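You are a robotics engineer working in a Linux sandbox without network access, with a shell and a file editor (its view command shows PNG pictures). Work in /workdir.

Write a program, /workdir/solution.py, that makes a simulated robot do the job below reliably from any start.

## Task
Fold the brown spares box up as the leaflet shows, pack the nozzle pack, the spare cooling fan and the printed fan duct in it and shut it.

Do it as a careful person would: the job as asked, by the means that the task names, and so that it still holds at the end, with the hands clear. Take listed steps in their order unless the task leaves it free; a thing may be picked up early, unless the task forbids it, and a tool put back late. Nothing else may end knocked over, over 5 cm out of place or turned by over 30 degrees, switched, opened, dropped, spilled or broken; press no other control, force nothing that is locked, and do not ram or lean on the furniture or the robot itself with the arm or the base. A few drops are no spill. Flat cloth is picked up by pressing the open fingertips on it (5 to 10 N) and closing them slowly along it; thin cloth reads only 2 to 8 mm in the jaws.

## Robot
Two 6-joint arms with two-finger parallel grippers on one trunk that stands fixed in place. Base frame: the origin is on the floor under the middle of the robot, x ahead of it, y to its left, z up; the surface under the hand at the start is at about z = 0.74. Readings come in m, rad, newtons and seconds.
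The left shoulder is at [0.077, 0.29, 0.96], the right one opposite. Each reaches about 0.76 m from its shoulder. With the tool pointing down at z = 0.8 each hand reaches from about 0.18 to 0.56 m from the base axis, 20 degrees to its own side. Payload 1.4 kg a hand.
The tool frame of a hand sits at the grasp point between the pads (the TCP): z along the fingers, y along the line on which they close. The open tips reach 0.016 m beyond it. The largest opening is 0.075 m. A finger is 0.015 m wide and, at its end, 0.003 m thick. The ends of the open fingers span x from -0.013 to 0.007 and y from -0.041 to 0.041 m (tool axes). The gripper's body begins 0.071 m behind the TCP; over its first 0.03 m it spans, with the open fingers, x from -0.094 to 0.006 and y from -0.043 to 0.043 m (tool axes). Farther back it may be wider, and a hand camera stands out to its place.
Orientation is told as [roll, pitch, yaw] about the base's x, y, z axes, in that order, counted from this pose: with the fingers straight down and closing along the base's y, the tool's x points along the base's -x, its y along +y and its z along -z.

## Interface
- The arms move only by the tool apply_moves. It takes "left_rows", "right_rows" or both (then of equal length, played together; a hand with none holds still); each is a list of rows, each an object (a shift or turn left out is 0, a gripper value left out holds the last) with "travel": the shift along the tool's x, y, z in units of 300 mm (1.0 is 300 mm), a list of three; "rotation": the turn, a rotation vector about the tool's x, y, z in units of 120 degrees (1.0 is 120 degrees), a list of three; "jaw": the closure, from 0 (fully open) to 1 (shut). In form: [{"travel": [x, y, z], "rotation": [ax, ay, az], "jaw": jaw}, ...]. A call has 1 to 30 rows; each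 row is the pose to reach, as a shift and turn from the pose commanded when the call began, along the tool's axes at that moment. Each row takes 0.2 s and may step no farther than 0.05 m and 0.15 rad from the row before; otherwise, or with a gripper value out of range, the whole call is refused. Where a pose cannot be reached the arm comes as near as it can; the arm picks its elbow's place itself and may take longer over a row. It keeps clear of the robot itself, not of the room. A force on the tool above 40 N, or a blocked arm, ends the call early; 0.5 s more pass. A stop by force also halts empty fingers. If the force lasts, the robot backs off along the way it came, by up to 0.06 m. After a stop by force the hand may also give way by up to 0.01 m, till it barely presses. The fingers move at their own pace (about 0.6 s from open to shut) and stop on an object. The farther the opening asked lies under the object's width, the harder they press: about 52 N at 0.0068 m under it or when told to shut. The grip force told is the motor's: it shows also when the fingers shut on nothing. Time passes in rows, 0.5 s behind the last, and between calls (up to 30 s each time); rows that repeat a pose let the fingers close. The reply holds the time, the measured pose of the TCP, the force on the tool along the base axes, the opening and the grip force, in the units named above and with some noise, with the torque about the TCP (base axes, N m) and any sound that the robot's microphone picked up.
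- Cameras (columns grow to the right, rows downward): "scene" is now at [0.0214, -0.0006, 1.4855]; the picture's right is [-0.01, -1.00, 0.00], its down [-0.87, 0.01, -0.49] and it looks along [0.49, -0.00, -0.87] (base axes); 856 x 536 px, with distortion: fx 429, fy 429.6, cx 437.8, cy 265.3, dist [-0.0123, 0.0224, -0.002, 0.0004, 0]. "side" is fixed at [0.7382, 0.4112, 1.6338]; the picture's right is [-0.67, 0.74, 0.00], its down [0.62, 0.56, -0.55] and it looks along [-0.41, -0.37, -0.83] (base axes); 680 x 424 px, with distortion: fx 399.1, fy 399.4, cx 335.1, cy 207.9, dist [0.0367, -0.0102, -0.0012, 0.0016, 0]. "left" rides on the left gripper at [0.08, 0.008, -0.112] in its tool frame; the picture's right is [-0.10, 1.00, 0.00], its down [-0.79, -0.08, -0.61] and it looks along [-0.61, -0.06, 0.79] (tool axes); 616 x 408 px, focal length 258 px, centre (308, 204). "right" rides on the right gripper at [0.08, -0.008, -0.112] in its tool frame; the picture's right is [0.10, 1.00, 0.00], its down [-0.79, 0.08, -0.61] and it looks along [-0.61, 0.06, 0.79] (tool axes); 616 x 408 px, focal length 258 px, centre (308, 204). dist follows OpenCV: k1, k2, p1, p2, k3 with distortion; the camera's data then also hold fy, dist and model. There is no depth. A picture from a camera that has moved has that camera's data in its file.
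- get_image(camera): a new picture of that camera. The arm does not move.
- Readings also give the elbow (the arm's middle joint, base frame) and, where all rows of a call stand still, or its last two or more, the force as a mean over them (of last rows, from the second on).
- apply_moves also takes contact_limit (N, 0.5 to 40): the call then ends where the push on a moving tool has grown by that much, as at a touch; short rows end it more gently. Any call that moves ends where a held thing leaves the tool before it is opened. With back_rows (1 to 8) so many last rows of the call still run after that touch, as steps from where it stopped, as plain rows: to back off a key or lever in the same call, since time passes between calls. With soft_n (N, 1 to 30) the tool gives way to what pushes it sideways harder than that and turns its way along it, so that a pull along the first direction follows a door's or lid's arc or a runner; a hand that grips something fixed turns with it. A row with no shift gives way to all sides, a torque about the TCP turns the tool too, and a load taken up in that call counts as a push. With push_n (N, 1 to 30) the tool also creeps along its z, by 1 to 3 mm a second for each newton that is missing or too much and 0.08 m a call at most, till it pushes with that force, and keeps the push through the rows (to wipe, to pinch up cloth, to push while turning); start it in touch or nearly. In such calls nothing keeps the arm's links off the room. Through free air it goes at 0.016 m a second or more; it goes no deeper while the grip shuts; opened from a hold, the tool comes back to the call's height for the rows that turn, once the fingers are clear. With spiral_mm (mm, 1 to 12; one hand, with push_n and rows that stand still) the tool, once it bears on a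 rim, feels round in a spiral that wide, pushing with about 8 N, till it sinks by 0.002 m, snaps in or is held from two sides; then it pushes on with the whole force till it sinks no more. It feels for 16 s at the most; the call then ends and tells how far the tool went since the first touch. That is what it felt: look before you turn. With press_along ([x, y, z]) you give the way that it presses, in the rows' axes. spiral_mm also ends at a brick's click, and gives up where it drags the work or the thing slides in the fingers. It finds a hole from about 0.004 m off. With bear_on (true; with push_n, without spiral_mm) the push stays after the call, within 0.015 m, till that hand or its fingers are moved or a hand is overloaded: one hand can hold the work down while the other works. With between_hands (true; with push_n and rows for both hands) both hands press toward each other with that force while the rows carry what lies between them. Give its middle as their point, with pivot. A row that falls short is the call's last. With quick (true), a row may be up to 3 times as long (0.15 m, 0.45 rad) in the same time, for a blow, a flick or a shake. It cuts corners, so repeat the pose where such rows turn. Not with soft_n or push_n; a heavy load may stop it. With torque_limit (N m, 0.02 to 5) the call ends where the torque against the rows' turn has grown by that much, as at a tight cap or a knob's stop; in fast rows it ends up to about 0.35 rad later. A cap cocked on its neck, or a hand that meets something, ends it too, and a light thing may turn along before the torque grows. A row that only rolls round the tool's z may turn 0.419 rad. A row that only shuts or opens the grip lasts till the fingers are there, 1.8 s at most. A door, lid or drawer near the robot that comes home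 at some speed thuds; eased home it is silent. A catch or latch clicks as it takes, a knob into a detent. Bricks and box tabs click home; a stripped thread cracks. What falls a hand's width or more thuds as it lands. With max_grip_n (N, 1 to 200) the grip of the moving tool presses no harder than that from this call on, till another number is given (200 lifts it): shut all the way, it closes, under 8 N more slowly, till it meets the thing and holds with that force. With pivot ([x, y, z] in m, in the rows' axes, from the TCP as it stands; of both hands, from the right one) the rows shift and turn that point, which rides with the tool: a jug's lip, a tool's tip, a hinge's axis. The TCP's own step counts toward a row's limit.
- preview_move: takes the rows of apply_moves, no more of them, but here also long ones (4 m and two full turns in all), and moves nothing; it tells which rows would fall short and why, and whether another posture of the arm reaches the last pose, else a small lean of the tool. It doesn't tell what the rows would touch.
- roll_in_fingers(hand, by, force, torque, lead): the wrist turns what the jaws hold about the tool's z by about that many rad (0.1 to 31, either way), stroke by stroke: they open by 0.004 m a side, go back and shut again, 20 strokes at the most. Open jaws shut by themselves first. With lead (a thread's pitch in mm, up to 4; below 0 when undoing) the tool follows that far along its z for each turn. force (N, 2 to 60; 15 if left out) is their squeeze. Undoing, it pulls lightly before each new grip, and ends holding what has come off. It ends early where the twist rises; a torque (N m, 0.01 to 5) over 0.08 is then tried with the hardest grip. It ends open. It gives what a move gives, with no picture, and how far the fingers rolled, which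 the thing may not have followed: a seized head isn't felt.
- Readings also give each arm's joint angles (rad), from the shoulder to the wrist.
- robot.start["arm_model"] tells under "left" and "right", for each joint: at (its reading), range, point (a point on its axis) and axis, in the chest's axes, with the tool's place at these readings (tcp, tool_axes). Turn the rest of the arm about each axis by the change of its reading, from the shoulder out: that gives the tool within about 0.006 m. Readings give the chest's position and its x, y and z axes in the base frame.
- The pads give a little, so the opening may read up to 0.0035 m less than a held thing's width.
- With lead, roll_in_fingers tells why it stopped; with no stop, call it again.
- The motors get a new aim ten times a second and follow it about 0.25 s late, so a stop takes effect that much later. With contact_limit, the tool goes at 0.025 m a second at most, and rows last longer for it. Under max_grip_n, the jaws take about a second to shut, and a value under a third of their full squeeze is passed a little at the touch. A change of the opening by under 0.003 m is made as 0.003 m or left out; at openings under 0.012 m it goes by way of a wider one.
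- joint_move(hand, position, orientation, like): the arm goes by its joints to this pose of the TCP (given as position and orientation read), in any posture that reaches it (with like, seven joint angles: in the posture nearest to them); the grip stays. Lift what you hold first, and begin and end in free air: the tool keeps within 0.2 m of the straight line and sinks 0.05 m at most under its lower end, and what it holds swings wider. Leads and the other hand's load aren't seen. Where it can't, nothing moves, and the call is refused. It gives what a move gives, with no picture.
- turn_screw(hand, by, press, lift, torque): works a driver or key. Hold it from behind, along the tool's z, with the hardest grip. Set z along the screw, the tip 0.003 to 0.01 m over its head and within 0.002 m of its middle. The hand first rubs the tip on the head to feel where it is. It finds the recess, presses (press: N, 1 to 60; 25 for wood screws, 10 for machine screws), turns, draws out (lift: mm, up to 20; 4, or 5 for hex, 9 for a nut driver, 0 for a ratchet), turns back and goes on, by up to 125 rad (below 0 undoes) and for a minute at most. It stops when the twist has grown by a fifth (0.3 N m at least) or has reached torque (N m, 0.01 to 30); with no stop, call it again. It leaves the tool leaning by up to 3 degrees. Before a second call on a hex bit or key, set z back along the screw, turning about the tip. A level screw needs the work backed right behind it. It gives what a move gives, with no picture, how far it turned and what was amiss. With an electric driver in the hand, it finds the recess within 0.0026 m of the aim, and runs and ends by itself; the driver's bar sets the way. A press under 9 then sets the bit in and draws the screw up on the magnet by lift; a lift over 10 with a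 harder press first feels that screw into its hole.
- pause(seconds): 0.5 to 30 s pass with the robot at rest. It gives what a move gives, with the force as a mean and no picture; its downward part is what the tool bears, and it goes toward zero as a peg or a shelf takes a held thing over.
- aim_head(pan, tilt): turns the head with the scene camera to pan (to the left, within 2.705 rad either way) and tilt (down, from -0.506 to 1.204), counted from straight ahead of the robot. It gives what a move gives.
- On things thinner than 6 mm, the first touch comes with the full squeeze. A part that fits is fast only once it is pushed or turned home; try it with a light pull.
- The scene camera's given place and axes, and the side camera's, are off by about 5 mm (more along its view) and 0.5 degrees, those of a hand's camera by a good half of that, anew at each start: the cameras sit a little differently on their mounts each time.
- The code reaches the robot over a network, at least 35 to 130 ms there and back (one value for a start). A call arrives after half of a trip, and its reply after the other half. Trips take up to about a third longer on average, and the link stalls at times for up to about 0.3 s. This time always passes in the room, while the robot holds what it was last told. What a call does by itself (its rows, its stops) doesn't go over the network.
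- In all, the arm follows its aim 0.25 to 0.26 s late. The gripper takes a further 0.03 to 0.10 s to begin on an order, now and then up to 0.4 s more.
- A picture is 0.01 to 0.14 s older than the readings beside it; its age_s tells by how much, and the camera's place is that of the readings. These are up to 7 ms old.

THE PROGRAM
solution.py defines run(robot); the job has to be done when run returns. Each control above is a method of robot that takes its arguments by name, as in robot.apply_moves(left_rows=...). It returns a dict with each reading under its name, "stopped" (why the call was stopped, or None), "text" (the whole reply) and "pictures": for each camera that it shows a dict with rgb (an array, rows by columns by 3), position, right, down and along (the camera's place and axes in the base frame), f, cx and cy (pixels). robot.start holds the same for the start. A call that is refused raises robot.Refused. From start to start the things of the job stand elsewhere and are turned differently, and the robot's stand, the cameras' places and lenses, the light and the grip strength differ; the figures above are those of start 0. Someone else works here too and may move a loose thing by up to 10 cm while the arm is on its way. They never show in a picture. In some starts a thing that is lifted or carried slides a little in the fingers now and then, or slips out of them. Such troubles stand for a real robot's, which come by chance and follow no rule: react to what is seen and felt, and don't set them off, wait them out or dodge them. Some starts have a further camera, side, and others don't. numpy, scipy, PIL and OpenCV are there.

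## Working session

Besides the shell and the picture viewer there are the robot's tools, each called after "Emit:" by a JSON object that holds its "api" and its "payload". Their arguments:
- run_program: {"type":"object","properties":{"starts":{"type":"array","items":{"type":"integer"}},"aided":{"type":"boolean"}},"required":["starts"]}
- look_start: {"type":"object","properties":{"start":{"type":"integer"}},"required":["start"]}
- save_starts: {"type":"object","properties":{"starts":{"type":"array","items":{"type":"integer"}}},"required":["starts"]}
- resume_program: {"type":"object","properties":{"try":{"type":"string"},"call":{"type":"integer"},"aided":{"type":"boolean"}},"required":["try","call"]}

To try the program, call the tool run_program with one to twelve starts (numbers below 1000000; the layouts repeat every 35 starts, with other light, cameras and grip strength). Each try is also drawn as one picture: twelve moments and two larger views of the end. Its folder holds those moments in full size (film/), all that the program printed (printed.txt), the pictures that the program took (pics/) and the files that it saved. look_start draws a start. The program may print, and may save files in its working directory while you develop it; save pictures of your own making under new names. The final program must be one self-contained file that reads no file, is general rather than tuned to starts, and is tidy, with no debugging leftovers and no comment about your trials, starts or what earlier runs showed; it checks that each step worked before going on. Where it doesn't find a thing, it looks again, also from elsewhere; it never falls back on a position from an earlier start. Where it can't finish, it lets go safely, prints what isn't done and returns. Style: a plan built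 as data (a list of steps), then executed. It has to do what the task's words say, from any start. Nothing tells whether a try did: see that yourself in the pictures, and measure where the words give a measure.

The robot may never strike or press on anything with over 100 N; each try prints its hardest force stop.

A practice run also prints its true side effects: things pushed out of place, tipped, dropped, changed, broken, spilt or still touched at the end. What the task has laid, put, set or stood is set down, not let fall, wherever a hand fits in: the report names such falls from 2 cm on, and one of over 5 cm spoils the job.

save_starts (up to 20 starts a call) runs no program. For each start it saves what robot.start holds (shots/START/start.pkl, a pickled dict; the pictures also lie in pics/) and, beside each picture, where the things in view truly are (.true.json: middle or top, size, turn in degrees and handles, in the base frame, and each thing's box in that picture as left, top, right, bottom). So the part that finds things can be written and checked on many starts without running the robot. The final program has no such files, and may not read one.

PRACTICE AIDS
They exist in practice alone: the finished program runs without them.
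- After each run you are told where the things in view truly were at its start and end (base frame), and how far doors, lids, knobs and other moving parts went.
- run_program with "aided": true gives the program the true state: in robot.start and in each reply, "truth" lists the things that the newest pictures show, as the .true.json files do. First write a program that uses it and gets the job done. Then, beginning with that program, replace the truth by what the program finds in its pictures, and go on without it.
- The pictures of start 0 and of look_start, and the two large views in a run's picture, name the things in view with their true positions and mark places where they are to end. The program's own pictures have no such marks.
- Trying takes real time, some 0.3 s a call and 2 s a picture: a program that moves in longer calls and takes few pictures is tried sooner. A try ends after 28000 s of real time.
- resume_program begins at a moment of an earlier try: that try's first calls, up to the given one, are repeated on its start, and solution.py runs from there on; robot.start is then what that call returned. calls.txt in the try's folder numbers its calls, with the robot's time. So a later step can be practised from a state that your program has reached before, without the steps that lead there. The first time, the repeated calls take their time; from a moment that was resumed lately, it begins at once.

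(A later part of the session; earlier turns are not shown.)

```bash
cd /workdir && cat src/60_fold.py
```

```text
# ---------------------------------------------------------------- folding

SETTING = 10          # seconds for which a crease is held bent


def rest_angle(peak):
    """Where a crease springs back to after it was held at this angle."""
    return max(0.0, 0.61 * peak - 2.3)


def peak_for(rest):
    return (rest + 2.3) / 0.61


def pinch_course(length, start, inset, most_lean, peak):
    """Panel angle, lean of the hand and gap (degrees, mm) while a panel is pinched up.

    One fingertip presses on the card inset mm inside the crease. The other finger takes the panel's edge, and
    the hand leans over so that the edge need not slide on it until the panel is steep enough to do so.
    """
    def edge(angle):
        return np.array([inset + length * cos(angle) + 1.4 * sin(angle), length * sin(angle) - 1.4 * cos(angle) - 1.4])

    course, height = [], max(edge(start)[1], 0)
    for angle in np.arange(start, peak + 2, 2.0):
        corner = edge(angle)
        lean = np.degrees(np.arctan2(corner[1], corner[0]) - np.arcsin(min(1, height / norm(corner))))
        if lean > most_lean and angle - most_lean < 42:
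            break
        lean = min(max([lean, min(angle - 55, 30)] + [row[1] for row in course[-1:]]), most_lean)
        closing = np.array([cos(lean), sin(lean)])
        if corner @ closing < 4:
            break
        across = (inset * sin(angle) + 1.4 + 1.4 * cos(angle)) / sin(angle - lean) if angle > 90 + lean else np.inf
        course.append((angle, lean, across if angle > 90 + lean else corner @ closing))
    return course


def held(box, name, spot, heading, flip, gap=0.0):
    """The hand with a panel between its pads: tips at spot, fingers toward heading (mm and degrees, lying flat)."""
    axes = box.turns[INDEX[name]]
    R = tool_axes(axes @ (cos(heading), sin(heading), 0), closing=flip * axes[:, 2])
    return Pose(box.at(*spot, 0, on=name) + 0.006 * R[:, 0], R, gap)


class Folder(Surveyor):
    """Folds single creases."""

    def __init__(self, robot):
        super().__init__(robot)
        self.tried = []       # pinches made; one that has to be made again is made in another way if it can be

    def plan_pinch(self, hand, name, length, start, insets, peak, places, leans):
        """The way of pinching that gets the panel farthest: inset, place along the crease, finger, pitch, lean."""
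        ways, touching = [], moved_by(name)
        for inset, along, inner, pitch in product(insets, places, (1, -1), (0, -15, -30)):
            crease = Crease(self.box, name, along)
            for lean in leans:
                course = pinch_course(length, start, inset, lean, peak)
                rows = course[:-1:8] + course[-1:]
                ease = self.ease(hand, [self.pinch_pose(crease, inset, inner, pitch, row, 22) for row in rows], touching)
                if ease:
                    score = min(course[-1][0], peak) + 40 * min(ease, 0.3) - abs(pitch) / 5 - abs(along) / 20
                    score -= 15 * self.tried.count((name, round(start / 15), inner, pitch))
                    ways.append((score - abs(inset - insets[0]) / 3, inset, along, inner, pitch, lean))
                    break
        if not ways:
            raise Setback(f"the {hand} arm does not reach the {name}")
        return max(ways)[1:]

    @staticmethod
    def pinch_pose(crease, inset, inner, pitch, row, press=0.0, share=0.0):
        _, lean, gap = row
        force = -press * crease.up
        return Pose(crease.at(-inset, 0, 1.4), crease.astride(90 + lean, inner, pitch), min(gap / 1000, OPEN), inner,
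                    force, np.cross(crease.way(lean) * share * gap / 1000, force))

    def pinch(self, hand, name, length, peak, insets, places=(0,), steepest=60):
        """One stroke that bends a panel up from card that lies on the table; returns the angle reached."""
        start = max(0.0, self.box[name])
        leans = [lean for lean in (60, 50, 45, 40, 35, 30, 25, 20) if lean <= min(steepest, 45 if start < 9 else 60)]
        inset, along, inner, pitch, lean = self.plan_pinch(hand, name, length, start, insets, peak, places, leans)
        course = pinch_course(length, start, inset, lean, peak)
        self.tried.append((name, round(start / 15), inner, pitch))
        log('  pinch',name,f'start {start:.0f} inset {inset:.0f}',along,inner,pitch,lean,np.round(course[-1]))

        def pose(row, *load):
            return self.pinch_pose(crease, inset, inner, pitch, row, *load)

        def extent(box):
            corners = np.vstack([box.corners(n) for n in moved_by(name) if abs(AXIS[INDEX[n]] @ AXIS[INDEX[name]]) > 0.5])
            return ((corners - crease.origin) @ np.column_stack([crease.out, crease.up])).max(0) * 1000

        crease = Crease(self.box, name, along)
        width, height = extent(self.box)
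        wide = (*course[0][:2], max(course[0][2], inset + width) + 12)
        aside = crease.out * max(0, wide[2] - 75) / 1000
        over = crease.up * (height + 22) / 1000 + aside
        self.go(hand, pose(wide).changed(over))
        self.look(hand)
        crease = Crease(self.box, name, along)
        flat = 0.2 * (start < 9)
        self.follow(0.005, **{hand: [pose(wide).changed(over), pose(wide).changed(0.005 * crease.up + aside),
                                     pose(wide).changed(0.003 * crease.up), pose(wide).changed(-0.001 * crease.up),
                                     pose(wide, 22, 1.5 * flat)]})
        self.follow(0.002, 10, 0.006, **{hand: [pose(course[0], 22, flat)] * 3})
        trace('bite',self,hand)
        rest, lean = rest_angle(course[-1][0]), course[-1][1]
        width, height = extent(self.box.folded(**{name: rest}))
        loose = (rest, 0.4 * lean, min(74, inset + max(width, 0) + 14))
        away = pose(loose).changed(crease.up * (max(height, length) + 15) / 1000)
        try:
            self.follow(0.006, 10, 0.005, **{hand: [pose(row, 22) for row in course[2:-1:3] + course[-1:]]})
            trace('bent',self,hand)
            self.wait(SETTING)
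            self.follow(**{hand: [pose((0, lean, course[-1][2] + 6), 15), pose(loose, 12), pose(loose), away]})
        except Slipped:
            self.follow(**{hand: [self.goal[hand].by(inner).changed(0.004 * crease.up, gap=OPEN), away.changed(0.01 * Z, gap=OPEN)]})
        trace('off',self,hand)
        self.belief.loosen(0.006, 2)
        return course[-1][0]

    def raise_panel(self, hand, name, length, rest, enough, inside=(3, 45), beyond=10, **options):
        """Pinch a panel up till it stays at an angle of enough or more, aiming at rest."""
        for _ in range(8):
            start = max(0.0, self.box[name])
            if start >= enough:
                return
            inset = inside[0] if start < 9 else np.clip(63 - length * cos(start), *inside)
            insets = [inset] + [inset - less for less in (8, 16) if inset - less > inside[0]]
            peak = peak_for(rest) + beyond if rest < 92 or start > 50 else 105
            peak = self.pinch(hand, name, length, peak, insets, **options)
            self.gauge(hand, name, min(start, 60), max(start, rest_angle(peak - 0.8 * beyond)))
        if self.box[name] < enough:
            raise Setback(f"the {name} does not stay up")

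    def plan_bend(self, hand, name, spots, headings, start, peak):
        """The grip on a panel's faces that turns it farthest, its angles and the arm's postures."""
        ways = []
        for spot, heading, flip in product(spots, headings, (1, -1)):
            for first in (start, start + 12, start + 24):
                angles = np.linspace(first, peak, int((peak - first) / 8) + 2)
                poses = [held(self.box.folded(**{name: a}), name, spot, heading, flip, CARD) for a in angles]
                postures, margins = self.rehearse(hand, poses, moved_by(name))
                if postures:
                    score = angles[len(postures) - 1] + 20 * min(margins[-1], 0.3) - (first - start) / 4
                    ways.append((score - abs(heading - headings[0]) / 5, -len(ways), (spot, heading, flip),
                                 angles[:len(postures)], postures))
                    break
        if not ways:
            raise Setback(f"the {hand} arm does not reach the {name}")
        return max(ways)[2:]

    def bend(self, hand, name, spots, headings, peak, bearing=None, **meanwhile):
        """Grip a panel by its faces and turn it about its crease; returns the angle reached.

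        The hand leans on the table through the card at the point bearing (mm, box frame), so that the box stays.
        """
        grip, angles, postures = self.plan_bend(hand, name, spots, headings, self.box[name], peak)
        log('  bend',name,fm(np.hstack(grip)),np.round(angles[[0,-1]]))

        def pose(angle, gap=0.0, back=0.0, **others):
            there = held(self.box.folded(**{name: angle}, **others), name, *grip, gap)
            return there.changed(-back * there.R[:, 2])

        def leaning(angle):
            there, force = pose(angle, **meanwhile), -Z * np.interp(angle, (0, 120), (4, 10)) * (bearing is not None)
            return there.changed(force=force, torque=np.cross(self.box.at(*bearing or Z) - there.tip, force))

        wide = 0.024 + (angles[0] - self.box[name]) / 900
        self.go(hand, pose(angles[0], wide, 0.035))
        self.look(hand)
        self.follow(0.005, **{hand: [pose(angles[0], wide, 0.03), pose(angles[0], wide)]})
        self.follow(0.004, **{hand: [pose(angles[0])] * 3})
        trace('grip',self,hand)
        self.follow(**{hand: [leaning(angle) for angle in angles]})
        trace('bent',self,hand)
        self.wait(SETTING)
        rest = max(rest_angle(angles[-1]), angles[0])
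        self.follow(**{hand: [leaning(angle) for angle in np.linspace(angles[-1], rest, 6)] + [pose(rest, **meanwhile)]})
        self.follow(**{hand: [pose(rest, 0.024, **meanwhile)] * 3 + [pose(rest, 0.024, 0.035, **meanwhile)]})
        trace('off',self,hand)
        self.belief.loosen(0.008, 3)
        return angles[-1]

    def fold_ear(self, hand, name, rest):
        side = "side" + name[-1]
        sx, sy = np.sign(PIVOT[INDEX[name], :2])
        headings = [90 + 90 * sx + pitch for pitch in (0, 15, -15, 30, -30)]
        for _ in range(4):
            start = self.box[name]
            if start > rest - 10:
                return
            peak = self.bend(hand, name, [(sx * 117, sy * 106)], headings, peak_for(rest), (sx * 80, sy * 40, 0),
                             **{side: 88})
            self.belief.expect(2, **{side: self.box[side]})
            self.gauge(hand, name, start, max(start, rest_angle(peak)))
        raise Setback(f"the {name} does not stay in")

    def box_course(self, y):
        """The box on its way to lying square, within easy reach and about at y, clear of board and leaflet."""
        box = self.box
        middle = box.at(*BLANK_MIDDLE)
        rim = (np.einsum("nij,nj->ni", box.turns[EDGE_PANEL], EDGE_POINT) + box.shifts[EDGE_PANEL] - middle)[::4] @ box.R
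        xs, ys = self.table_edge + np.arange(0.108, 0.3, 0.01), np.arange(0.08, 0.42, 0.01)
        grid, course = np.array(list(product(xs, ys, [middle[2]]))), []
        handy = np.array([0.39, y + 0.05, middle[2]])
        for yaw in np.linspace(box.yaw, 0, int(abs(box.yaw) / 10) + 2)[1:]:
            R = about(Z, yaw)
            room = [block_distance(grid[:, None] + rim @ R.T, *self.room.blocks[name]) for name in ("board", "leaflet")]
            cost = norm((grid - handy) * (2, 1, 0)) + 30 * np.maximum(0.025 - np.min(room, (0, 2)), 0)
            course.append(Box(grid[cost.argmin()] - R @ BLANK_MIDDLE / 1000, R, box.angles))
        return course

    def slide_box(self, hand, course):
        """Grip a raised side and take the box along as much of the course as the arm can."""
        def poses(name, along, pitch, flip):
            sx = AWAY[INDEX[name], 0]
            return [held(box, name, (sx * 119, along), 90 + 90 * sx + pitch, flip) for box in [self.box] + course]

        def worth(way):
            postures, margins = self.rehearse(hand, poses(*way))
            return len(postures) + min(margins[-1], 0.4) - abs(way[2]) / 300 - abs(way[1]) / 600 if postures else 0

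        sides = [name for name in ("sideL", "sideR") if self.box[name] > 25]
        way = max(product(sides, (0, 25, -25), (0, 20, -20), (1, -1)), key=worth)
        count = int(worth(way) + 0.2)
        log('  slide',way,count,len(course),fm(course[-1].p,1e3))
        if count < 2:
            raise Setback(f"the {hand} arm cannot move the box")

        def opened(pose, back):
            return pose.changed(-back * pose.R[:, 2], gap=0.03)

        self.go(hand, opened(poses(*way)[0], 0.04))
        self.look(hand)
        stroke = poses(*way)[:count]
        self.follow(0.005, **{hand: [opened(stroke[0], 0.03), opened(stroke[0], 0)]})
        self.follow(0.004, **{hand: [stroke[0]] * 3})
        self.follow(0.006, **{hand: [pose.changed(force=-Z) for pose in stroke[1:]]})
        trace('slid',self,hand)
        self.follow(**{hand: [opened(stroke[-1], 0)] * 3 + [opened(stroke[-1], 0.04)]})
        self.belief.place(*course[count - 2].p[:2], course[count - 2].yaw, 0.008, 4)
        self.look(hand)
        trace('off',self,hand)

    def lay_box(self, hand, y):
        for _ in range(6):
            course = self.box_course(y)
            if abs(self.box.yaw) < 5 and (abs(course[-1].p - self.box.p) < (0.012, 0.03, 1)).all():
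                return
            self.slide_box(hand, course)
        raise Setback("the box does not slide into place")

    def pin(self, hand, spots, push=12, leans=(15, 0), others=(), boxes=()):
        """Hold the box down with shut fingertips on one of these spots (mm), leaning toward the lid by one of leans.

        The hand stays clear of the other arm in the postures others, and of the box as it will be in boxes.
        """
        others = [balls(self.arms[OTHER[hand]], q, 0.04) for q in others] + [self.other_balls(hand)]

        def pose(spot, yaw, lean, pitch):
            return Pose(self.box.at(*spot), self.box.R @ about(X, -lean) @ about(Z, yaw) @ about(Y, pitch) @ DOWN, 0.0)

        def worth(way):
            there = pose(*way)
            postures, margins = self.rehearse(hand, [there], ())
            if not postures:
                return -1
            points = balls(self.arms[hand], postures[0], 0.0)
            aloof = norm(points - there.tip) > 0.02
            room = min([self.room.clearance(hand, postures[0], 0.0, other=other) for other in others]
                       + [(box.distance(points) - RADII)[aloof].min() + 0.01 for box in boxes])
            return min(margins[0], 0.3) + 15 * min(room, 0.02) + way[3] / 300 - abs(way[2] - leans[0]) / 300 - abs(way[1]) / 1500

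        way = max(product(spots, (0, 45, -45, 180, 135, -135), leans, (0, -15, -30)), key=worth)
        log('  pin',way,worth(way))
        if worth(way) < 0:
            raise Setback(f"the {hand} hand finds no place to hold the box down")
        self.go(hand, pose(*way).changed(0.04 * Z))
        self.look(hand)
        there = pose(*way)
        self.follow(0.005, **{hand: [there.changed(0.015 * Z), there.changed(-0.002 * Z), there.changed(force=-push * Z)]})
        trace('pinned',self,hand)

    def unpin(self, hand):
        there = self.goal[hand].changed(force=(0, 0, 0))
        self.follow(0.005, **{hand: [there, there.changed(0.04 * Z)]})

    def staple(self, hand):
        """Push the front wall upright with one finger, roll its inner wall down with the other and squeeze them."""
        wall, inner = self.box["front"], self.box["inner"]

        def poses(finger, lean, pitch):
            crease, out = Crease(self.box, "front", -15), []
            for w in (wall - 10, wall, 65, 77, 89):
                tilt, over = np.interp(w, (53, 89), (38, 28)), np.interp(w, (53, 89), (0.008, 0.012))
                R, tip = crease.astride(90 - tilt, finger, pitch), crease.at(55.6, w, -1.4) - over * crease.way(max(w, 90 - tilt))
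                out.append(Pose(tip, R, 0.034, -finger))
            for t, i, reach, tilt, gap, inward, down in ((0, 112, 29, 28, 0.035, 2, 2), (0, 128, 33, (28 + lean) / 2, 0.034, 1, 5),
                                                         (20, 132, 36, lean, 0.023, 0, 7)):
                tip = self.box.folded(front=89, top=t, inner=i).at(-15, -124.7 - reach, -1.4, on="inner")
                R = crease.astride(90 - tilt, finger, pitch)
                out.append(Pose(tip, R, gap, finger, self.box.R @ (0, inward, -down)))
            out.append(Pose(crease.at(18, 90, 3), R, 0.008, force=-4 * Z))
            return [out[0].changed(0.06 * Z)] + out

        way = max(product((1, -1), (0, 10, 20), (-45, -35)),
                  key=lambda w: min(self.ease(hand, poses(*w)), 0.3) - w[1] / 100)
        log('  staple',way,self.ease(hand, poses(*way)))
        self.go(hand, poses(*way)[0].changed(gap=0.05))
        self.look(hand)
        stroke = poses(*way)
        self.follow(**{hand: stroke[:2]})
        for pose in stroke[2:-4]:
            self.insist(hand, pose, 4, 0.003)
            trace('wall '+fm(self.box.R.T@self.goal[hand].force,1,1),self,hand)
        self.follow(0.002, **{hand: stroke[-4:-2]})
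        trace('tuck',self,hand)
        self.wait(1)
        self.follow(0.002, **{hand: stroke[-2:]})
        trace('close',self,hand)
        self.follow(0.003, bite=0.009, **{hand: [stroke[-1]] * 3})
        self.wait(3)
        trace('squeeze',self,hand)
        self.unpin(OTHER[hand])
        loose = stroke[-1].changed(-0.004 * Z, gap=0.014, force=(0, 0, 0))
        self.follow(0.002, **{hand: [self.here(hand).changed(gap=0.014), loose]})
        trace('loose',self,hand)

    def press_ridge(self, hand):
        """Press the top of the roll down with the slanted edge of the shut fingers."""
        other = self.other_balls(hand)

        def pose(along, heading, lean):
            toward = self.box.R @ (cos(heading), sin(heading), 0)
            R = tool_axes(-Z * cos(lean) - toward * sin(lean), camera=-toward)
            return Pose(self.box.at(along, -63.5, 54) , R, 0.0)

        def worth(way):
            postures, margins = self.rehearse(hand, [pose(*way)], ("front", "top", "inner", "fearL", "fearR"))
            if not postures:
                return -1
            room = self.room.clearance(hand, postures[0], 0.0, other=other)
            return min(margins[0], 0.3) + 10 * min(room, 0.03)

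        way = max(product((70, 55), range(50, 131, 20), (22,)), key=worth)
        log('  press',way,worth(way))
        there = pose(*way)
        back = there.changed(0.025 * Z + 0.04 * self.box.R[:, 1])
        self.go(hand, back)
        self.look(hand)
        there = pose(*way)
        self.follow(0.004, **{hand: [there.changed(0.012 * Z), there.changed(-0.002 * Z)]})
        holder, self.heard = OTHER[hand], ""

        def press(push):
            self.follow(0.003, **{hand: there.changed(-0.003 * Z, force=-push * Z)})
            self.wait(2)
            trace('press %d' % push,self,'lr')

        def close(gap):
            self.follow(0.002, **{holder: [self.goal[holder].changed(gap=gap)] * 5})

        press(20)
        close(0.0103)
        for push in (25, 29, 33):
            press(push)
            if "click" in self.heard:
                break
        close(0.016)
        press(30)
        self.follow(0.003, **{hand: [there, there.changed(0.012 * Z), back]})
        free = self.here(holder).changed(gap=0.03)
        self.follow(0.004, **{holder: [free] * 3 + [free.changed(0.06 * Z)]})
        trace('off',self,'lr')

    def lift_lid(self, hand):
        """Lift the lid by its flap, so that the back wall's crease gives and a finger finds room behind the lid."""
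        flap = self.box["flap"]

        def stages(steepest):
            ways = np.linspace((self.box["back"], self.box["lid"]), (steepest - flap + 6, 6), 6)
            return [self.box.folded(back=b, lid=l, flap=min(flap, steepest - b - l)) for b, l in ways]

        def worth(way):
            steepest, *grip = way
            poses = [held(box, "flap", *grip, CARD) for box in stages(steepest)]
            return min(self.ease(hand, poses, moved_by("back")), 0.25) + steepest / 300 - abs(grip[1] + 90) / 500

        steepest, *grip = way = max(product((125, 115), [(0, 272), (-30, 272)], (-90, -75, -60, -105), (1, -1)), key=worth)
        log('  back',way,worth(way))
        postures = self.rehearse(hand, [held(box, "flap", *grip, CARD) for box in stages(steepest)], moved_by("back"))[0]
        self.pin(OTHER[hand], [(0, -5, 1.4), (30, -10, 1.4), (-30, -10, 1.4)], 12, (-20, -30), postures[-1:])

        def pose(box, gap=0.0, back=0.0):
            there = held(box, "flap", *grip, gap)
            return there.changed(-back * there.R[:, 2])

        self.go(hand, pose(self.box, 0.024, 0.035))
        self.look(hand)
        way = stages(steepest)
        self.follow(0.005, **{hand: [pose(way[0], 0.024, 0.03), pose(way[0], 0.024)]})
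        self.follow(0.004, **{hand: [pose(way[0])] * 3})
        self.follow(**{hand: [pose(box) for box in way[1:]]})
        trace('lift',self,'lr')
        self.wait(SETTING)
        rest = self.box.folded(back=rest_angle(way[-1]["back"]) - 6, lid=0)
        self.follow(**{hand: [pose(way[-2]), pose(rest)]})
        self.follow(**{hand: [pose(rest, 0.045)] * 3 + [pose(rest, 0.045, 0.04)]})
        self.unpin(OTHER[hand])
        trace('off',self,'lr')
        self.belief.expect(6, back=rest["back"], flap=flap)
        self.look(hand)

    def sweep(self, hand, last):
        """Push the lid from behind till the back wall stands and the lid's crease is at the last angle."""
        back, lid = self.box["back"], self.box["lid"]
        course = [(back, lid, 105), ((back + 90) / 2, lid + 3, 100), (88, lid + 8, 80), (90, min(last - 8, 42), 52),
                  (88, last, 46)]

        def poses(finger, pitch):
            out = []
            for k, (b, l, reach) in enumerate(course):
                tip = self.box.folded(back=b, lid=l).at(0, 118.1 + reach, -1.4, on="lid")
                R = Crease(self.box, "back").astride(np.interp(b + l, (40, 110), (40, 48)), finger, pitch)
                out.append(Pose(tip, R, 0.062 if k < 4 else 0.055, finger))
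            behind = out[0].changed(self.box.R @ (0, 0.035, 0))
            return [behind.changed(self.box.R @ (0, 0.02, 0.04)), behind] + out

        way = max(product((1, -1), (0, -15, -30)), key=lambda w: min(self.ease(hand, poses(*w), moved_by("back")), 0.3) + w[1] / 300)
        postures = self.rehearse(hand, poses(*way), moved_by("back"))[0]
        log('  sweep',way,self.ease(hand, poses(*way), moved_by("back")))
        self.pin(OTHER[hand], [(0, -63.5, 52.4)], 10, (-45, -40), postures[-1:], [self.box.folded(back=88, lid=a) for a in (last - 15, last)])
        self.go(hand, poses(*way)[0])
        self.look(hand)
        stroke = poses(*way)
        self.follow(**{hand: stroke[:4]})
        trace('swept',self,'lr')
        for pose in stroke[4:]:
            self.insist(hand, pose, 4)
            trace('swept '+fm(self.box.R.T@self.goal[hand].force,1,1),self,'lr')
        self.belief.expect(2, back=88)
        self.belief.expect(6, lid=last)

    def stand_lid(self, hand):
        self.sweep(hand, 38)
        self.wait(SETTING)
        here = self.goal[hand].changed(force=(0, 0, 0))
        self.follow(**{hand: here.changed(self.box.R @ (0, 0.13, 0.02))})
        self.unpin(OTHER[hand])
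        trace('off',self,'lr')
        self.belief.expect(6, back=47, lid=20)
        self.look(hand)

    def tuck_flap(self, hand):
        """Push the flap's edge in over the front wall with the side of the fingers, and let the other hand shut the lid."""
        pusher = OTHER[hand]
        out, block = self.goal[hand].changed(force=(0, 0, 0)), self.goal[pusher]

        def pitched(y, z, lean, pitch):
            return Pose(self.box.at(0, y, z), self.box.R @ about(X, lean) @ about(Y, pitch) @ DOWN, 0.0)

        paddle = partial(pitched, pitch=max((0, -10, -20, -30), key=lambda pitch: pitch / 300 + min(
            self.ease(hand, [pitched(-100, 70, 15, pitch), pitched(-55, 63, 15, pitch)]), 0.25)))
        log('  paddle',paddle.keywords)

        def cradle(lid, forward, down):
            return block.changed(tip=self.box.folded(back=89, lid=lid).at(0, 162, -1.4, on="lid"), force=self.box.R @ (0, -forward, -down))

        self.follow(0.005, **{pusher: cradle(66, 0.5, 2.5)})
        self.follow(0.005, **{hand: [out, out.changed(self.box.R @ (0, -0.03, 0.012)), paddle(-100, 70, 15)]})
        self.look(hand)
        log('  tuck',fm([self.box["lid"],self.box["flap"],self.box['back']]))
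        self.follow(0.003, **{hand: paddle(-88, 74, 15)})
        for y, z, push in ((-72, 68, 1), (-61, 64, 1.5)):
            self.follow(0.003, **{pusher: cradle(66, push, 2.5)})
            self.insist(hand, paddle(y, z, 17), 5, 0.003)
            trace('flap '+fm(self.box.R.T@self.goal[hand].force,1,1),self,'lr')
        force = self.goal[hand].force
        for y, lean, lid, down in ((-60, 20, 74, 3), (-58, 23, 78, 4), (-56, 27, 80, 5), (-55, 30, 80, 6)):
            self.follow(0.002, **{hand: paddle(y, 53, lean).changed(force=force), pusher: cradle(lid, 1.5, down)})
            trace('down',self,'lr')
            self.follow(0.002, **{hand: paddle(y, 63, lean).changed(force=force)})
            trace('up',self,'lr')
        self.follow(0.004, **{hand: paddle(-90, 62, 32), pusher: cradle(88, 0, 6)})
        trace('out',self,'lr')
        self.follow(0.002, **{pusher: cradle(91, 0, 9)})
        trace('home',self,'lr')
        self.wait(SETTING)
        self.follow(0.005, **{pusher: [self.here(pusher), self.here(pusher).changed(self.box.R @ (0, 0.05, 0.03))]})
        trace('off',self,'lr')
```

```bash
cd /workdir && cat src/70_pack.py src/90_plan.py exp/_dev.py tmp/g2.py; cat build.sh l.sh v.sh
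```

```text
# ---------------------------------------------------------------- packing

# Place on the box's floor (mm), and the yaws in the box that suit each spare.
BERTHS = {FAN: ((29, 32), (0, 90, 180, 270)), DUCT: ((-29, 32), (0, 90, 180, 270)), PACK: ((0, -15), (0, 180))}
HOLD = 12             # newtons with which a spare is gripped


def grip_on(name, foot, yaw, side, pitch, play=0.0, skew=0.0):
    """The fingertips at a spare's foot, closing along its y (side 0, 180) or its x (side 90, 270)."""
    width = np.ptp(SPARES[name], axis=0)[0 if side % 180 else 1]
    if name == DUCT and side % 180:
        foot, width = foot + about(Z, yaw) @ (0, 0.014, 0), 0.028
    R = about(Z, yaw + side + skew) @ about(Y, pitch) @ DOWN
    return Pose(foot + 0.006 * sin(abs(pitch)) * Z, R, min(width + play, OPEN))


def above(pose, height=0.06):
    return pose.changed(height * (Z - 0.4 * pose.R[:, 2]))


class Packer(Folder):
    """Puts the spares in the box."""

    def berths(self, name):
        place, yaws = BERTHS[name]
        return [(self.box.at(*place, 1.4), self.box.yaw + yaw) for yaw in yaws]

    def halts(self, hand, name):
        """Free places within easy reach where a spare can be set down to be gripped anew."""
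        shoulder, places = self.arms[hand].points[0], []
        for radius, bearing in product((0.42, 0.47, 0.37), range(-15, 46, 6)):
            foot = self.ground(shoulder + about(Z, bearing * -np.sign(shoulder[1])) @ X * radius)
            rim = foot + 0.045 * np.array([(cos(a), sin(a), 0.1) for a in range(0, 360, 45)])
            level = all(self.ground(point)[2] == foot[2] for point in rim) and rim[:, 0].min() > self.table_edge
            room = [block_distance(foot, *block) for key, block in self.room.blocks.items() if key != "board"]
            if level and min(self.box.distance(foot), *room) > 0.06:
                places += [(foot, bearing * -np.sign(shoulder[1]) + yaw) for yaw in range(0, 360, 90)]
        return places[:16]

    def best_setting(self, hand, name, side, pitch, places):
        """How well, where among places and at what pitch a spare gripped in this way can be set down."""
        def worth(way):
            pose = grip_on(name, *places[way[0]], side, way[1], 0.008)
            ease = self.ease(hand, [above(pose, 0.07), pose.changed(0.006 * Z)], ())
            return min(ease, 0.2) + 1 - (way[1] - pitch) / 60 if ease else 0

        way = max(product(range(len(places)), (pitch, pitch + 12)), key=worth)
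        return worth(way), *way

    def plan_move(self, hand, name, places, skews=(0,)):
        """Side, pitch and skew of the grip that takes a spare to one of the places most easily, or None."""
        ways = []
        for side, pitch, skew in product((0, 90, 180, 270), (-15, -30, -45, -60), skews):
            pose = grip_on(name, *self.spares[name], side, pitch, 0.024, skew)
            ease = self.ease(hand, [above(pose), pose.changed(0.006 * Z)])
            setting = ease and self.best_setting(hand, name, side, pitch, places)[0]
            if setting:
                narrow = name == DUCT and side % 180
                ways.append((min(ease, 0.2) + setting + pitch / 400 - abs(skew) / 200 + 0.05 * bool(narrow), side, pitch, skew))
        log('  move',name,fm(max(ways),1,2) if ways else None)
        return max(ways)[1:] if ways else None

    def take_spare(self, hand, name):
        """Grip a spare and lift it."""
        for _ in range(4):
            self.room.blocks.pop(name, None)
            grip = self.plan_move(hand, name, self.berths(name))
            grip = grip or self.plan_move(hand, name, self.halts(hand, name), (0, 20, -20))
            if not grip:
                raise Setback(f"the {hand} arm does not reach the {name}")
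            (side, pitch, skew), (foot, yaw) = grip, self.spares[name]
            self.go(hand, above(grip_on(name, foot, yaw, side, pitch, 0.05, skew)))
            if not self.find_spare(name, self.picture(hand), foot, 0.14, 0.001):
                raise Setback(f"the {name} is not where it was")
            found, turned = self.spares[name][0], (self.spares[name][1] - yaw + ALIKE[name] / 2) % ALIKE[name] - ALIKE[name] / 2
            if norm(found - foot) < 0.025 and abs(turned) < 20:
                break
        else:
            raise Setback(f"the {name} does not stay in one place")
        self.room.blocks.pop(name)
        pose = partial(grip_on, name, found, yaw + turned, side, pitch, skew=skew)
        self.follow(0.005, **{hand: [above(pose(0.026), 0.03), pose(0.026).changed(0.004 * Z), pose(0.026).changed(-0.001 * Z)]})
        trace('down',self,hand)
        self.follow(0.003, HOLD, 0.02, **{hand: [pose(-0.008)] * 4})
        self.carrying = name, side, pitch
        trace('shut',self,hand)
        self.follow(0.006, HOLD, 0.02, **{hand: [pose(-0.008).changed(0.015 * Z), above(pose(-0.008))]})
        trace('lifted',self,hand)

    def set_spare_down(self, hand, places):
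        """Set the spare in the fingers down at one of the places (a function, as they go with the box)."""
        name, side, pitch = self.carrying
        worth, choice, pitch = self.best_setting(hand, name, side, pitch, places())
        if not worth:
            return False

        def pose(play):
            return grip_on(name, *places()[choice], side, pitch, play)

        self.go(hand, above(pose(0), 0.07).changed(gap=0.0))
        if self.box.distance(pose(0).tip) < 0.01:
            self.look(hand)
        if self.arms[hand].gap < 0.012:
            raise Slipped(f"the {name} has left the fingers")
        self.follow(0.005, HOLD, 0.02, **{hand: [above(pose(-0.008), 0.065)]
                                          + [pose(-0.008).changed(z * Z) for z in (0.025, 0.006, -0.002)]})
        trace('set',self,hand)
        loose, self.carrying = pose(0).changed(gap=min(self.arms[hand].gap + 0.01, OPEN)), None
        self.spares[name] = places()[choice]
        self.follow(0.002, **{hand: [loose] * 3})
        self.follow(0.005, **{hand: [above(loose, 0.02), above(loose, 0.07)]})
        self.room.blocks[name] = block_round(SPARES[name], *self.spares[name])
        trace('off',self,hand)
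        return True

    def packed(self, name):
        inside = (self.spares[name][0] - self.box.p) @ self.box.R
        return abs(inside[0]) < 0.07 and abs(inside[1]) < 0.06

    def pack(self, hand, name):
        for _ in range(3):
            if not self.carrying:
                if self.packed(name):
                    return
                self.take_spare(hand, name)
            if not self.set_spare_down(hand, partial(self.berths, name)):
                halts = self.halts(hand, name)
                self.set_spare_down(hand, lambda: halts)
            if not self.find_spare(name, self.picture(hand), self.spares[name][0], 0.1, 0.001):
                raise Setback(f"the {name} is not where it was set down")
        if not self.packed(name):
            raise Setback(f"the {name} is not in the box")


# ---------------------------------------------------------------- the job

class Job(Packer):

    def raise_side(self, hand, name):
        self.raise_panel(hand, name, 49.2, 89, 78, places=(0, 20, -20))

    def raise_first_side(self, hand):
        handy = self.arms[hand].points[0] + 0.33 * X
        nearer = min(("sideL", "sideR"), key=lambda name: norm(Crease(self.box, name).origin - handy) - self.box[name])
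        self.raise_panel(hand, nearer, 49.2, 89, 60, places=(0, 25, -25))

    def crease_inner_wall(self):
        self.raise_panel("left", "inner", 46.8, 52, 45, (3, 41), 0, places=(0, -15, 15, -30, 30))

    def curl_inner_wall(self):
        for _ in range(4):
            if self.box["inner"] > 85:
                return
            self.pinch("left", "inner", 46.8, 170, [53], range(-20, 21, 5), 30)
            self.gauge("left", "inner", 50, 93)
        raise Setback("the inner wall does not curl")

    def raise_front_wall(self):
        for _ in range(6):
            start = self.box["front"]
            if start > 47:
                return
            inset = np.interp(start, (0, 26, 33), (12, 16, 22))
            peak = self.pinch("left", "front", 56, 89, [inset], (-20, -25, -15, -30), 50)
            self.gauge("left", "front", start, rest_angle(peak))
        raise Setback("the front wall does not stay up")

    def lock_roll(self):
        if self.box["front"] > 84:
            return
        self.pin("left", [(0, 100, 1.4), (0, 150, 1.4), (-40, 150, 1.4)], 10)
        self.staple("right")
        self.press_ridge("left")
        self.park("right")
        locked = dict(front=90, top=90, inner=90, sideL=89, sideR=89, fearL=90, fearR=90)
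        self.look("left", [partial(self.belief.expect, 1.5, **locked)]
                  + [partial(self.belief.expect, 6, front=front, top=30, inner=90) for front in (50, 70)])
        if self.box["front"] < 84:
            raise Setback("the tabs are not in their slots")

    def shut_lid(self):
        self.sweep("left", 66)
        self.tuck_flap("right")
        self.belief.expect(3, back=90, lid=90, flap=90)
        self.park()
        self.look("scene")

    def let_go(self):
        """Take both hands off the work and out of the way; a spare in the fingers stays there."""
        if self.carrying and self.arms["right"].gap < 0.012:
            self.carrying = None
        for hand in HANDS:
            here = self.here(hand)
            gap = 0.0 if self.carrying and hand == "right" else min(here.gap + 0.015, OPEN)
            free = here.changed(0.003 * Z, gap=gap)
            with suppress(Setback):
                self.follow(0.004, HOLD, **{hand: [free] * 3 + [free.changed(-0.04 * free.R[:, 2]), above(free, 0.07)]
                                            if here.tip[2] < TABLE + 0.2 else free})
        self.park()

    def recover(self):
        self.let_go()
        self.refind_box()
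        self.search("leaflet or the board", self.find_surroundings)
        for name in SPARES:
            if not (self.carrying and self.carrying[0] == name):
                self.search(name, partial(self.find_spare, name, reach=0.45))


PLAN = [
    ("find the things", Job.survey),
    ("gauge the left arm", Job.calibrate, "left"),
    ("look again", Job.survey),
    ("raise one side", Job.raise_first_side, "left"),
    ("lay the box ready", Job.lay_box, "left", 0.21),
    ("raise the near side", Job.raise_side, "left", "sideL"),
    ("raise the far side", Job.raise_side, "left", "sideR"),
    ("crease the inner wall", Job.crease_inner_wall),
    *[("fold an ear in", Job.fold_ear, "left", ear, 92) for ear in ("fearL", "fearR", "bearR", "bearL")],
    ("curl the inner wall", Job.curl_inner_wall),
    ("raise the front wall", Job.raise_front_wall),
    ("lay the box between the arms", Job.lay_box, "left", 0.14),
    ("clear the way", Job.park, "left"),
    ("gauge the right arm", Job.calibrate, "right"),
    ("roll the front wall over till its tabs click", Job.lock_roll),
    ("crease the flap", Job.raise_panel, "left", "flap", 39.8, 55, 49),
    *[("fold a wing in", partial(Job.raise_panel, places=(0, 10, -10)), "left", wing, 40.5, 96, 90)
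      for wing in ("wingL", "wingR")],
    ("lift the lid", Job.lift_lid, "left"),
    ("stand the back wall up", Job.stand_lid, "left"),
    ("clear the way", Job.park, "left"),
    *[("pack the " + name, Job.pack, "right", name) for name in BERTHS],
    ("shut the lid", Job.shut_lid),
]


def carry_out(job, label, action, *arguments):
    """Take one step of the plan, starting anew from a fresh look after a setback; returns whether it worked."""
    for attempt in range(5):
        try:
            if attempt:
                job.recover()
            action(job, *arguments)
            return True
        except (Setback, job.robot.Refused) as setback:
            print(f"{label}: {setback}")
            setback_log(job,setback)
    return False




# ================================================================ DEV HARNESS
import os, pickle, time, traceback
TRUTH={'left side':'sideL','right side':'sideR','left front ear':'fearL','right front ear':'fearR','left back ear':'bearL','right back ear':'bearR','front wall':'front','wall top':'top','inner wall':'inner','back wall':'back','lid':'lid','left lid wing':'wingL','right lid wing':'wingR','lid flap':'flap','':'box','nozzle pack':'pack','spare cooling fan':'fan','printed fan duct':'duct'}
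def log(*a):
    with open('log.txt','a') as f: print(*a,file=f)
SHOWN={}
def fm(v,k=1,d=0): return ','.join(f'{x*k:.{d}f}' for x in np.ravel(v))
class Spy:
    def __init__(s,robot):
        s.r=robot; s.start=robot.start; s.Refused=robot.Refused; s.n=0; s.truth={}; s.fresh={}; s.note(robot.start); s.t=0; s.hook=None
    def note(s,r):
        s.t=r.get('t',0) or getattr(s,'t',0); s.reply=r
        if 'truth' in r:
            s.fresh={}
            for t in r['truth']:
                n=TRUTH.get(t['name'].replace('brown spares box','').strip())
                if n: s.truth[n]=s.fresh[n]=t
        return r
    def __getattr__(s,name):
        def call(**k):
            s.n+=1; r=s.note(getattr(s.r,name)(**k))
            ex=[l for l in r.get('text','').split('\n') if l and not l.startswith(('left_','right_','t:','chest','head','left joints','right joints'))]
            if ex and name!='get_image': log('    >>',s.n,' '.join(ex)[:200])
            return r
        return call
def plain(rig):
    B=rig.belief
    return dict(n=rig.robot.n,box=(B.box.p,B.box.R,B.box.angles),scene=B.scene,P=B.P,seen=B.seen_at,blocks=rig.room.blocks,truth=rig.robot.truth,
        arms={h:dict(vars(a)) for h,a in rig.arms.items()},goal={h:dict(vars(g)) for h,g in rig.goal.items()},extra={k:v for k,v in vars(rig).items() if k not in ('robot','arms','belief','room','goal')})
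def mark(rig,name):
    pickle.dump(plain(rig),open(f'mark_{name}.pkl','wb')); log(f'== mark {name} call {rig.robot.n} t={rig.robot.t:.0f}')
def restore(robot,path):
    import glob
    run,name=path.split(':'); d=pickle.load(open(glob.glob(f'/workdir/runs/{run}_*')[0]+f'/mark_{name}.pkl','rb'))
    rig=TOP.__new__(TOP); rig.robot=robot; robot.n=d['n']; robot.truth={**d['truth'],**robot.truth}; rig.arms={}; rig.goal={}
    for h in HANDS:
        a=Arm.__new__(Arm); a.adrift=False; vars(a).update(d['arms'][h]); rig.arms[h]=a
        rig.goal[h]=Pose(**{k:v for k,v in d['goal'][h].items() if k!='point'})
    B=rig.belief=Belief(rig.arms); B.box=Box(*d['box']); B.scene=d['scene']; B.P=d['P']; B.seen_at=d['seen']
    rig.room=Room(rig.arms); rig.room.blocks=d['blocks']; rig.heard=''; rig.table_edge=0.2; rig.glance=None; rig.spares={}; rig.tried=[]; rig.carrying=None; vars(rig).update(d['extra'])
    return rig
def show(rig,tag='',hands=''):
    s=rig.robot; b=rig.box; o=f'{s.n:3d} {tag}'
    for h in hands:
        h={'l':'left','r':'right'}[h]; a=rig.arms[h]; g=rig.goal[h]; me=rig.here(h).by(g.finger)
        o+=f" {h[0]}:{fm(b.R.T@(me.tip-b.p),1e3)} e {fm(b.R.T@(me.tip-g.tip),1e3)} dR {fm(np.degrees(b.R.T@rotvec(me.R@g.R.T)))} F {fm(b.R.T@a.force)} g{a.gap*1e3:.0f}/{a.grip:.0f} |"
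    t=s.fresh.get('box')
    if t: o+=f" box {fm(b.R.T@(np.array(t['centre'])-b.p),1e3)} y{t['yaw']-b.yaw:.0f} t{t['tilt']}"
    ch=[(n,t['now']) for n,t in s.fresh.items() if 'now' in t and abs(t['now']-SHOWN.get(n,0))>1.5]; SHOWN.update(ch)
    log(o,' '.join(f"{n}={v:.0f}" for n,v in ch))
def beliefs(rig):
    log('    belief',' '.join(f"{n}={rig.box[n]:.0f}±{rig.belief.spread(n):.0f}" for n in NAMES[1:] if abs(rig.box[n])>.7 or rig.belief.spread(n)>1))
def cheat(rig,spread=2):
    rig.belief.expect(spread,**{n:t['now'] for n,t in rig.robot.fresh.items() if 'now' in t and (abs(t['now'])>.5 or abs(rig.box[n])>.5)})
def overlay(rig,name,edges,ok):
    im=edges.camera.image.astype(np.uint8)[...,::-1].copy()
    for (u,v),k in zip(edges.uv,ok): cv2.circle(im,(int(u*8),int(v*8)),6,(0,255,0) if k else (0,0,255),-1,cv2.LINE_AA,3)
    os.makedirs('ov',exist_ok=True); cv2.imwrite(f'ov/{rig.robot.n:03d}_{name}.png',im)
def peek(rig,name):
    if name in HANDS: a=rig.box.R.T@(rig.here(name).tip-rig.box.p)
    e,ok=rig.look(name); overlay(rig,name,e,ok)
    d=fm(rig.box.R.T@(rig.here(name).tip-rig.box.p)-a,1e3,1) if name in HANDS else ''
    log(f'    look {rig.robot.n} {name} {ok.sum()}/{len(ok)} {d}')
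def snap(rig,name='scene'): rig.robot.get_image(camera=name)
def runner(f,state=None):
    def run(robot):
        spy=Spy(robot); rig=restore(spy,state) if state else TOP(spy)
        try: f(rig)
        except Exception as e:
            log('EXC',repr(e),' < '.join(f'{x.name}:{x.lineno}' for x in traceback.extract_tb(e.__traceback__)[:0:-1])); show(rig,'end','lr'); snap(rig)
    return run
def dev_start(rig):
    """truth-aided start: place the box, calibrate both hands"""
    t=rig.robot.truth['box']; rig.belief.place(*t['centre'][:2],t['yaw'],0.002,0.6)
    rig.room.blocks['leaflet']=(np.array([t['centre'][0]+0.28,t['centre'][1]+.05,TABLE+.13]),np.eye(3),np.array([.08,.22,.135]))
    for h in HANDS: rig.belief.see_fingers(Camera(rig.robot.start['pictures'][h]),h)
def park(rig,h):
    a=rig.arms[h]; s=1 if h=='left' else -1
    rig.go(h,Pose([0.30,s*0.48,0.98],tool_axes(-Z,camera=np.array([-1,-s*.6,0]))))
def calibrate(rig,h,views):
    for (x,y,z),yaw,tilt in views:
        R=rig.box.R@about(Z,yaw)@about(X,tilt[0])@about(Y,tilt[1])@tool_axes(-Z,camera=-X)
        try: rig.go(h,Pose(rig.box.at(x,y,z),R))
        except Setback as e: log('   skip',e); continue
        peek(rig,h)
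def remark(rig):
    rig.room.blocks['leaflet']=leaflet_block(0.569,0.162,8.5)
    for a in rig.arms.values():
        if not hasattr(a,'wanted'): a.wanted=a.aim; a.lead=np.zeros(6)
def trace(tag,rig,hands=''):
    show(rig,tag,hands if hands=="lr" else hands[:1])
def seen_log(rig,name,before,e,ok):
    overlay(rig,name,e,ok); T=rig.robot.fresh; d=''
    if name in HANDS:
        now=rig.belief.snapshot(); a=rig.box.R.T@(rig.here(name).tip-rig.box.p); rig.belief.shift_from(before,np.zeros(STATES))
        d=fm(a-rig.box.R.T@(rig.here(name).tip-rig.box.p),1e3); rig.belief.shift_from(now,np.zeros(STATES))
    log(f'    look {rig.robot.n} {name[0]} {ok.sum()}/{len(ok)} {d}',' '.join(f"{n}={rig.box[n]:.0f}/{T[n]['now']:.0f}" for n in NAMES[1:] if n in T and abs(rig.box[n]-T[n]['now'])>4.5))
def peek(rig,name): return rig.look(name)
_wait=Rig.wait
def _w(rig,t):
    _wait(rig,t)
    if getattr(rig,'check_aim',0):
        for h,a in rig.arms.items():
            p,R,pts,ax=a.chain(a.q); J=a.jacobian(p,pts,ax); w=np.r_[a.force,rig.robot.reply[h+'_ft_torque']]
            log('   aim',h,fm(a.aim-a.q,1e3),'est',fm(-J.T@w/SERVO,1e3),'tip err',fm((J@(a.aim-a.q+J.T@w/SERVO))[:3],1e3,1))
Rig.wait=_w
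TOP=Job
def setback_log(rig,e):
    log('!! SETBACK',str(e)[:90],' < '.join(f'{x.name}' for x in traceback.extract_tb(e.__traceback__)[:0:-1])); show(rig,'at','lr'); rig.robot.fails=getattr(rig.robot,'__dict__').get('fails',0)+1
    if rig.robot.fails>MAXFAIL: raise RuntimeError('too many setbacks')
MAXFAIL=4
def steps(rig,first=0,last=99):
    for k,step in list(enumerate(PLAN))[first:last+1]:
        log(f'-- {k} {step[0]} @{rig.robot.n}')
        if not carry_out(rig,*step): log('GAVE UP'); snap(rig); return
        mark(rig,str(k))
    log('ALL DONE')
exec(open('tmp/g1.py').read().split("if __name__")[0])
LAY=pickle.load(open('tmp/layouts.pkl','rb'))
LAY[13]['leaf']=(.62,.25,0); LAY[24]['leaf']=(.74,.2,0); LAY[32]['leaf']=(.63,.1,0)
def layout_(s):
    rig=dry(start=s); T=rig.robot.truth; rig.table_edge=round((LAY[s]['edge']-.017-.19)/.05)*.05+.19
    d=np.array(T['duct']['centre']); d[2]=TABLE
    rig.room.blocks.update(leaflet=leaflet_block(*LAY[s]['leaf']),board=block_round(BOARD,d,T['duct']['yaw']))
    for n,k in ((PACK,'pack'),(FAN,'fan'),(DUCT,'duct')):
        rig.spares[n]=np.r_[T[k]['centre'][:2],.749],T[k]['yaw']; fake_spare(rig,n)
    rig.park(); return rig
sol.log=lambda *a:L.append(' '.join(map(str,a)))
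for s in eval(sys.argv[2]):
    rig=layout_(s); L=[]; o=f'{s} e{rig.table_edge:.2f}'
    if sys.argv[1]=='lay':
        try:
            rig.raise_first_side('left'); o+=' '+' '.join(l.split()[1] for l in L if 'pinch' in l)+f" {rig.box['sideL']:.0f},{rig.box['sideR']:.0f}"; rig.lay_box('left',.21)
        except Setback as e: o+=' FAIL '+str(e)
        print(o,[l for l in L if 'pinch' not in l],fm(rig.box.p[:2],1e3),flush=True)
    else:
        rig.belief.place(max(.39,rig.table_edge+.108),.14,0); rig.belief.expect(1,sideL=90,sideR=90,fearL=90,fearR=90,bearL=90,bearR=90,front=90,top=90,inner=90,back=48,lid=20,flap=58,wingL=95,wingR=95)
        t=time.time()
        for n in BERTHS:
            try:
                L.clear(); rig.pack('right',n); o+=f" | {n[-4:]} "+' ; '.join(l.split()[-1].replace('.00','') for l in L if 'move' in l)
            except Setback as e: o+=f' | {n[-4:]} FAIL {e}'; rig.carrying=None; rig.park()
        print(o,f'{time.time()-t:.0f}s',flush=True)
#!/bin/bash
# build.sh [exp file]: solution.py = src/* (+ dev harness + experiment)
cd /workdir; if [ -n "$1" ]; then cat $(ls src/*.py | grep -v 99_) exp/_dev.py "$1" > solution.py; else cat src/*.py > solution.py; fi
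python3 -m py_compile solution.py
#!/bin/bash
# l.sh N [tail]: compact logs of the newest N runs
for d in $(ls -d /workdir/runs/* | tail -${1:-1}); do echo "#### $d"; grep -vE "^== mark| bite | grip " $d/log.txt | sed -E 's/ dR [-0-9,]+//g; s/ t0//; s/np.float64//g; s/  +/ /g' | cut -c1-${3:-150} | tail -${2:-60}; tail -3 $d/printed.txt; done
#!/bin/bash
# v.sh [cols] [scale] [dir]: log + montage of the newest run
d=$(/workdir/last.sh); echo $d; cat $d/log.txt; tail -3 $d/printed.txt
f=$(ls $d/${3:-pics}/*.png 2>/dev/null | grep -v /000_); [ -n "$f" ] && python3 /workdir/dev/mont.py $f -c ${1:-3} -s ${2:-0.8} --crop 180 130 560 400
```

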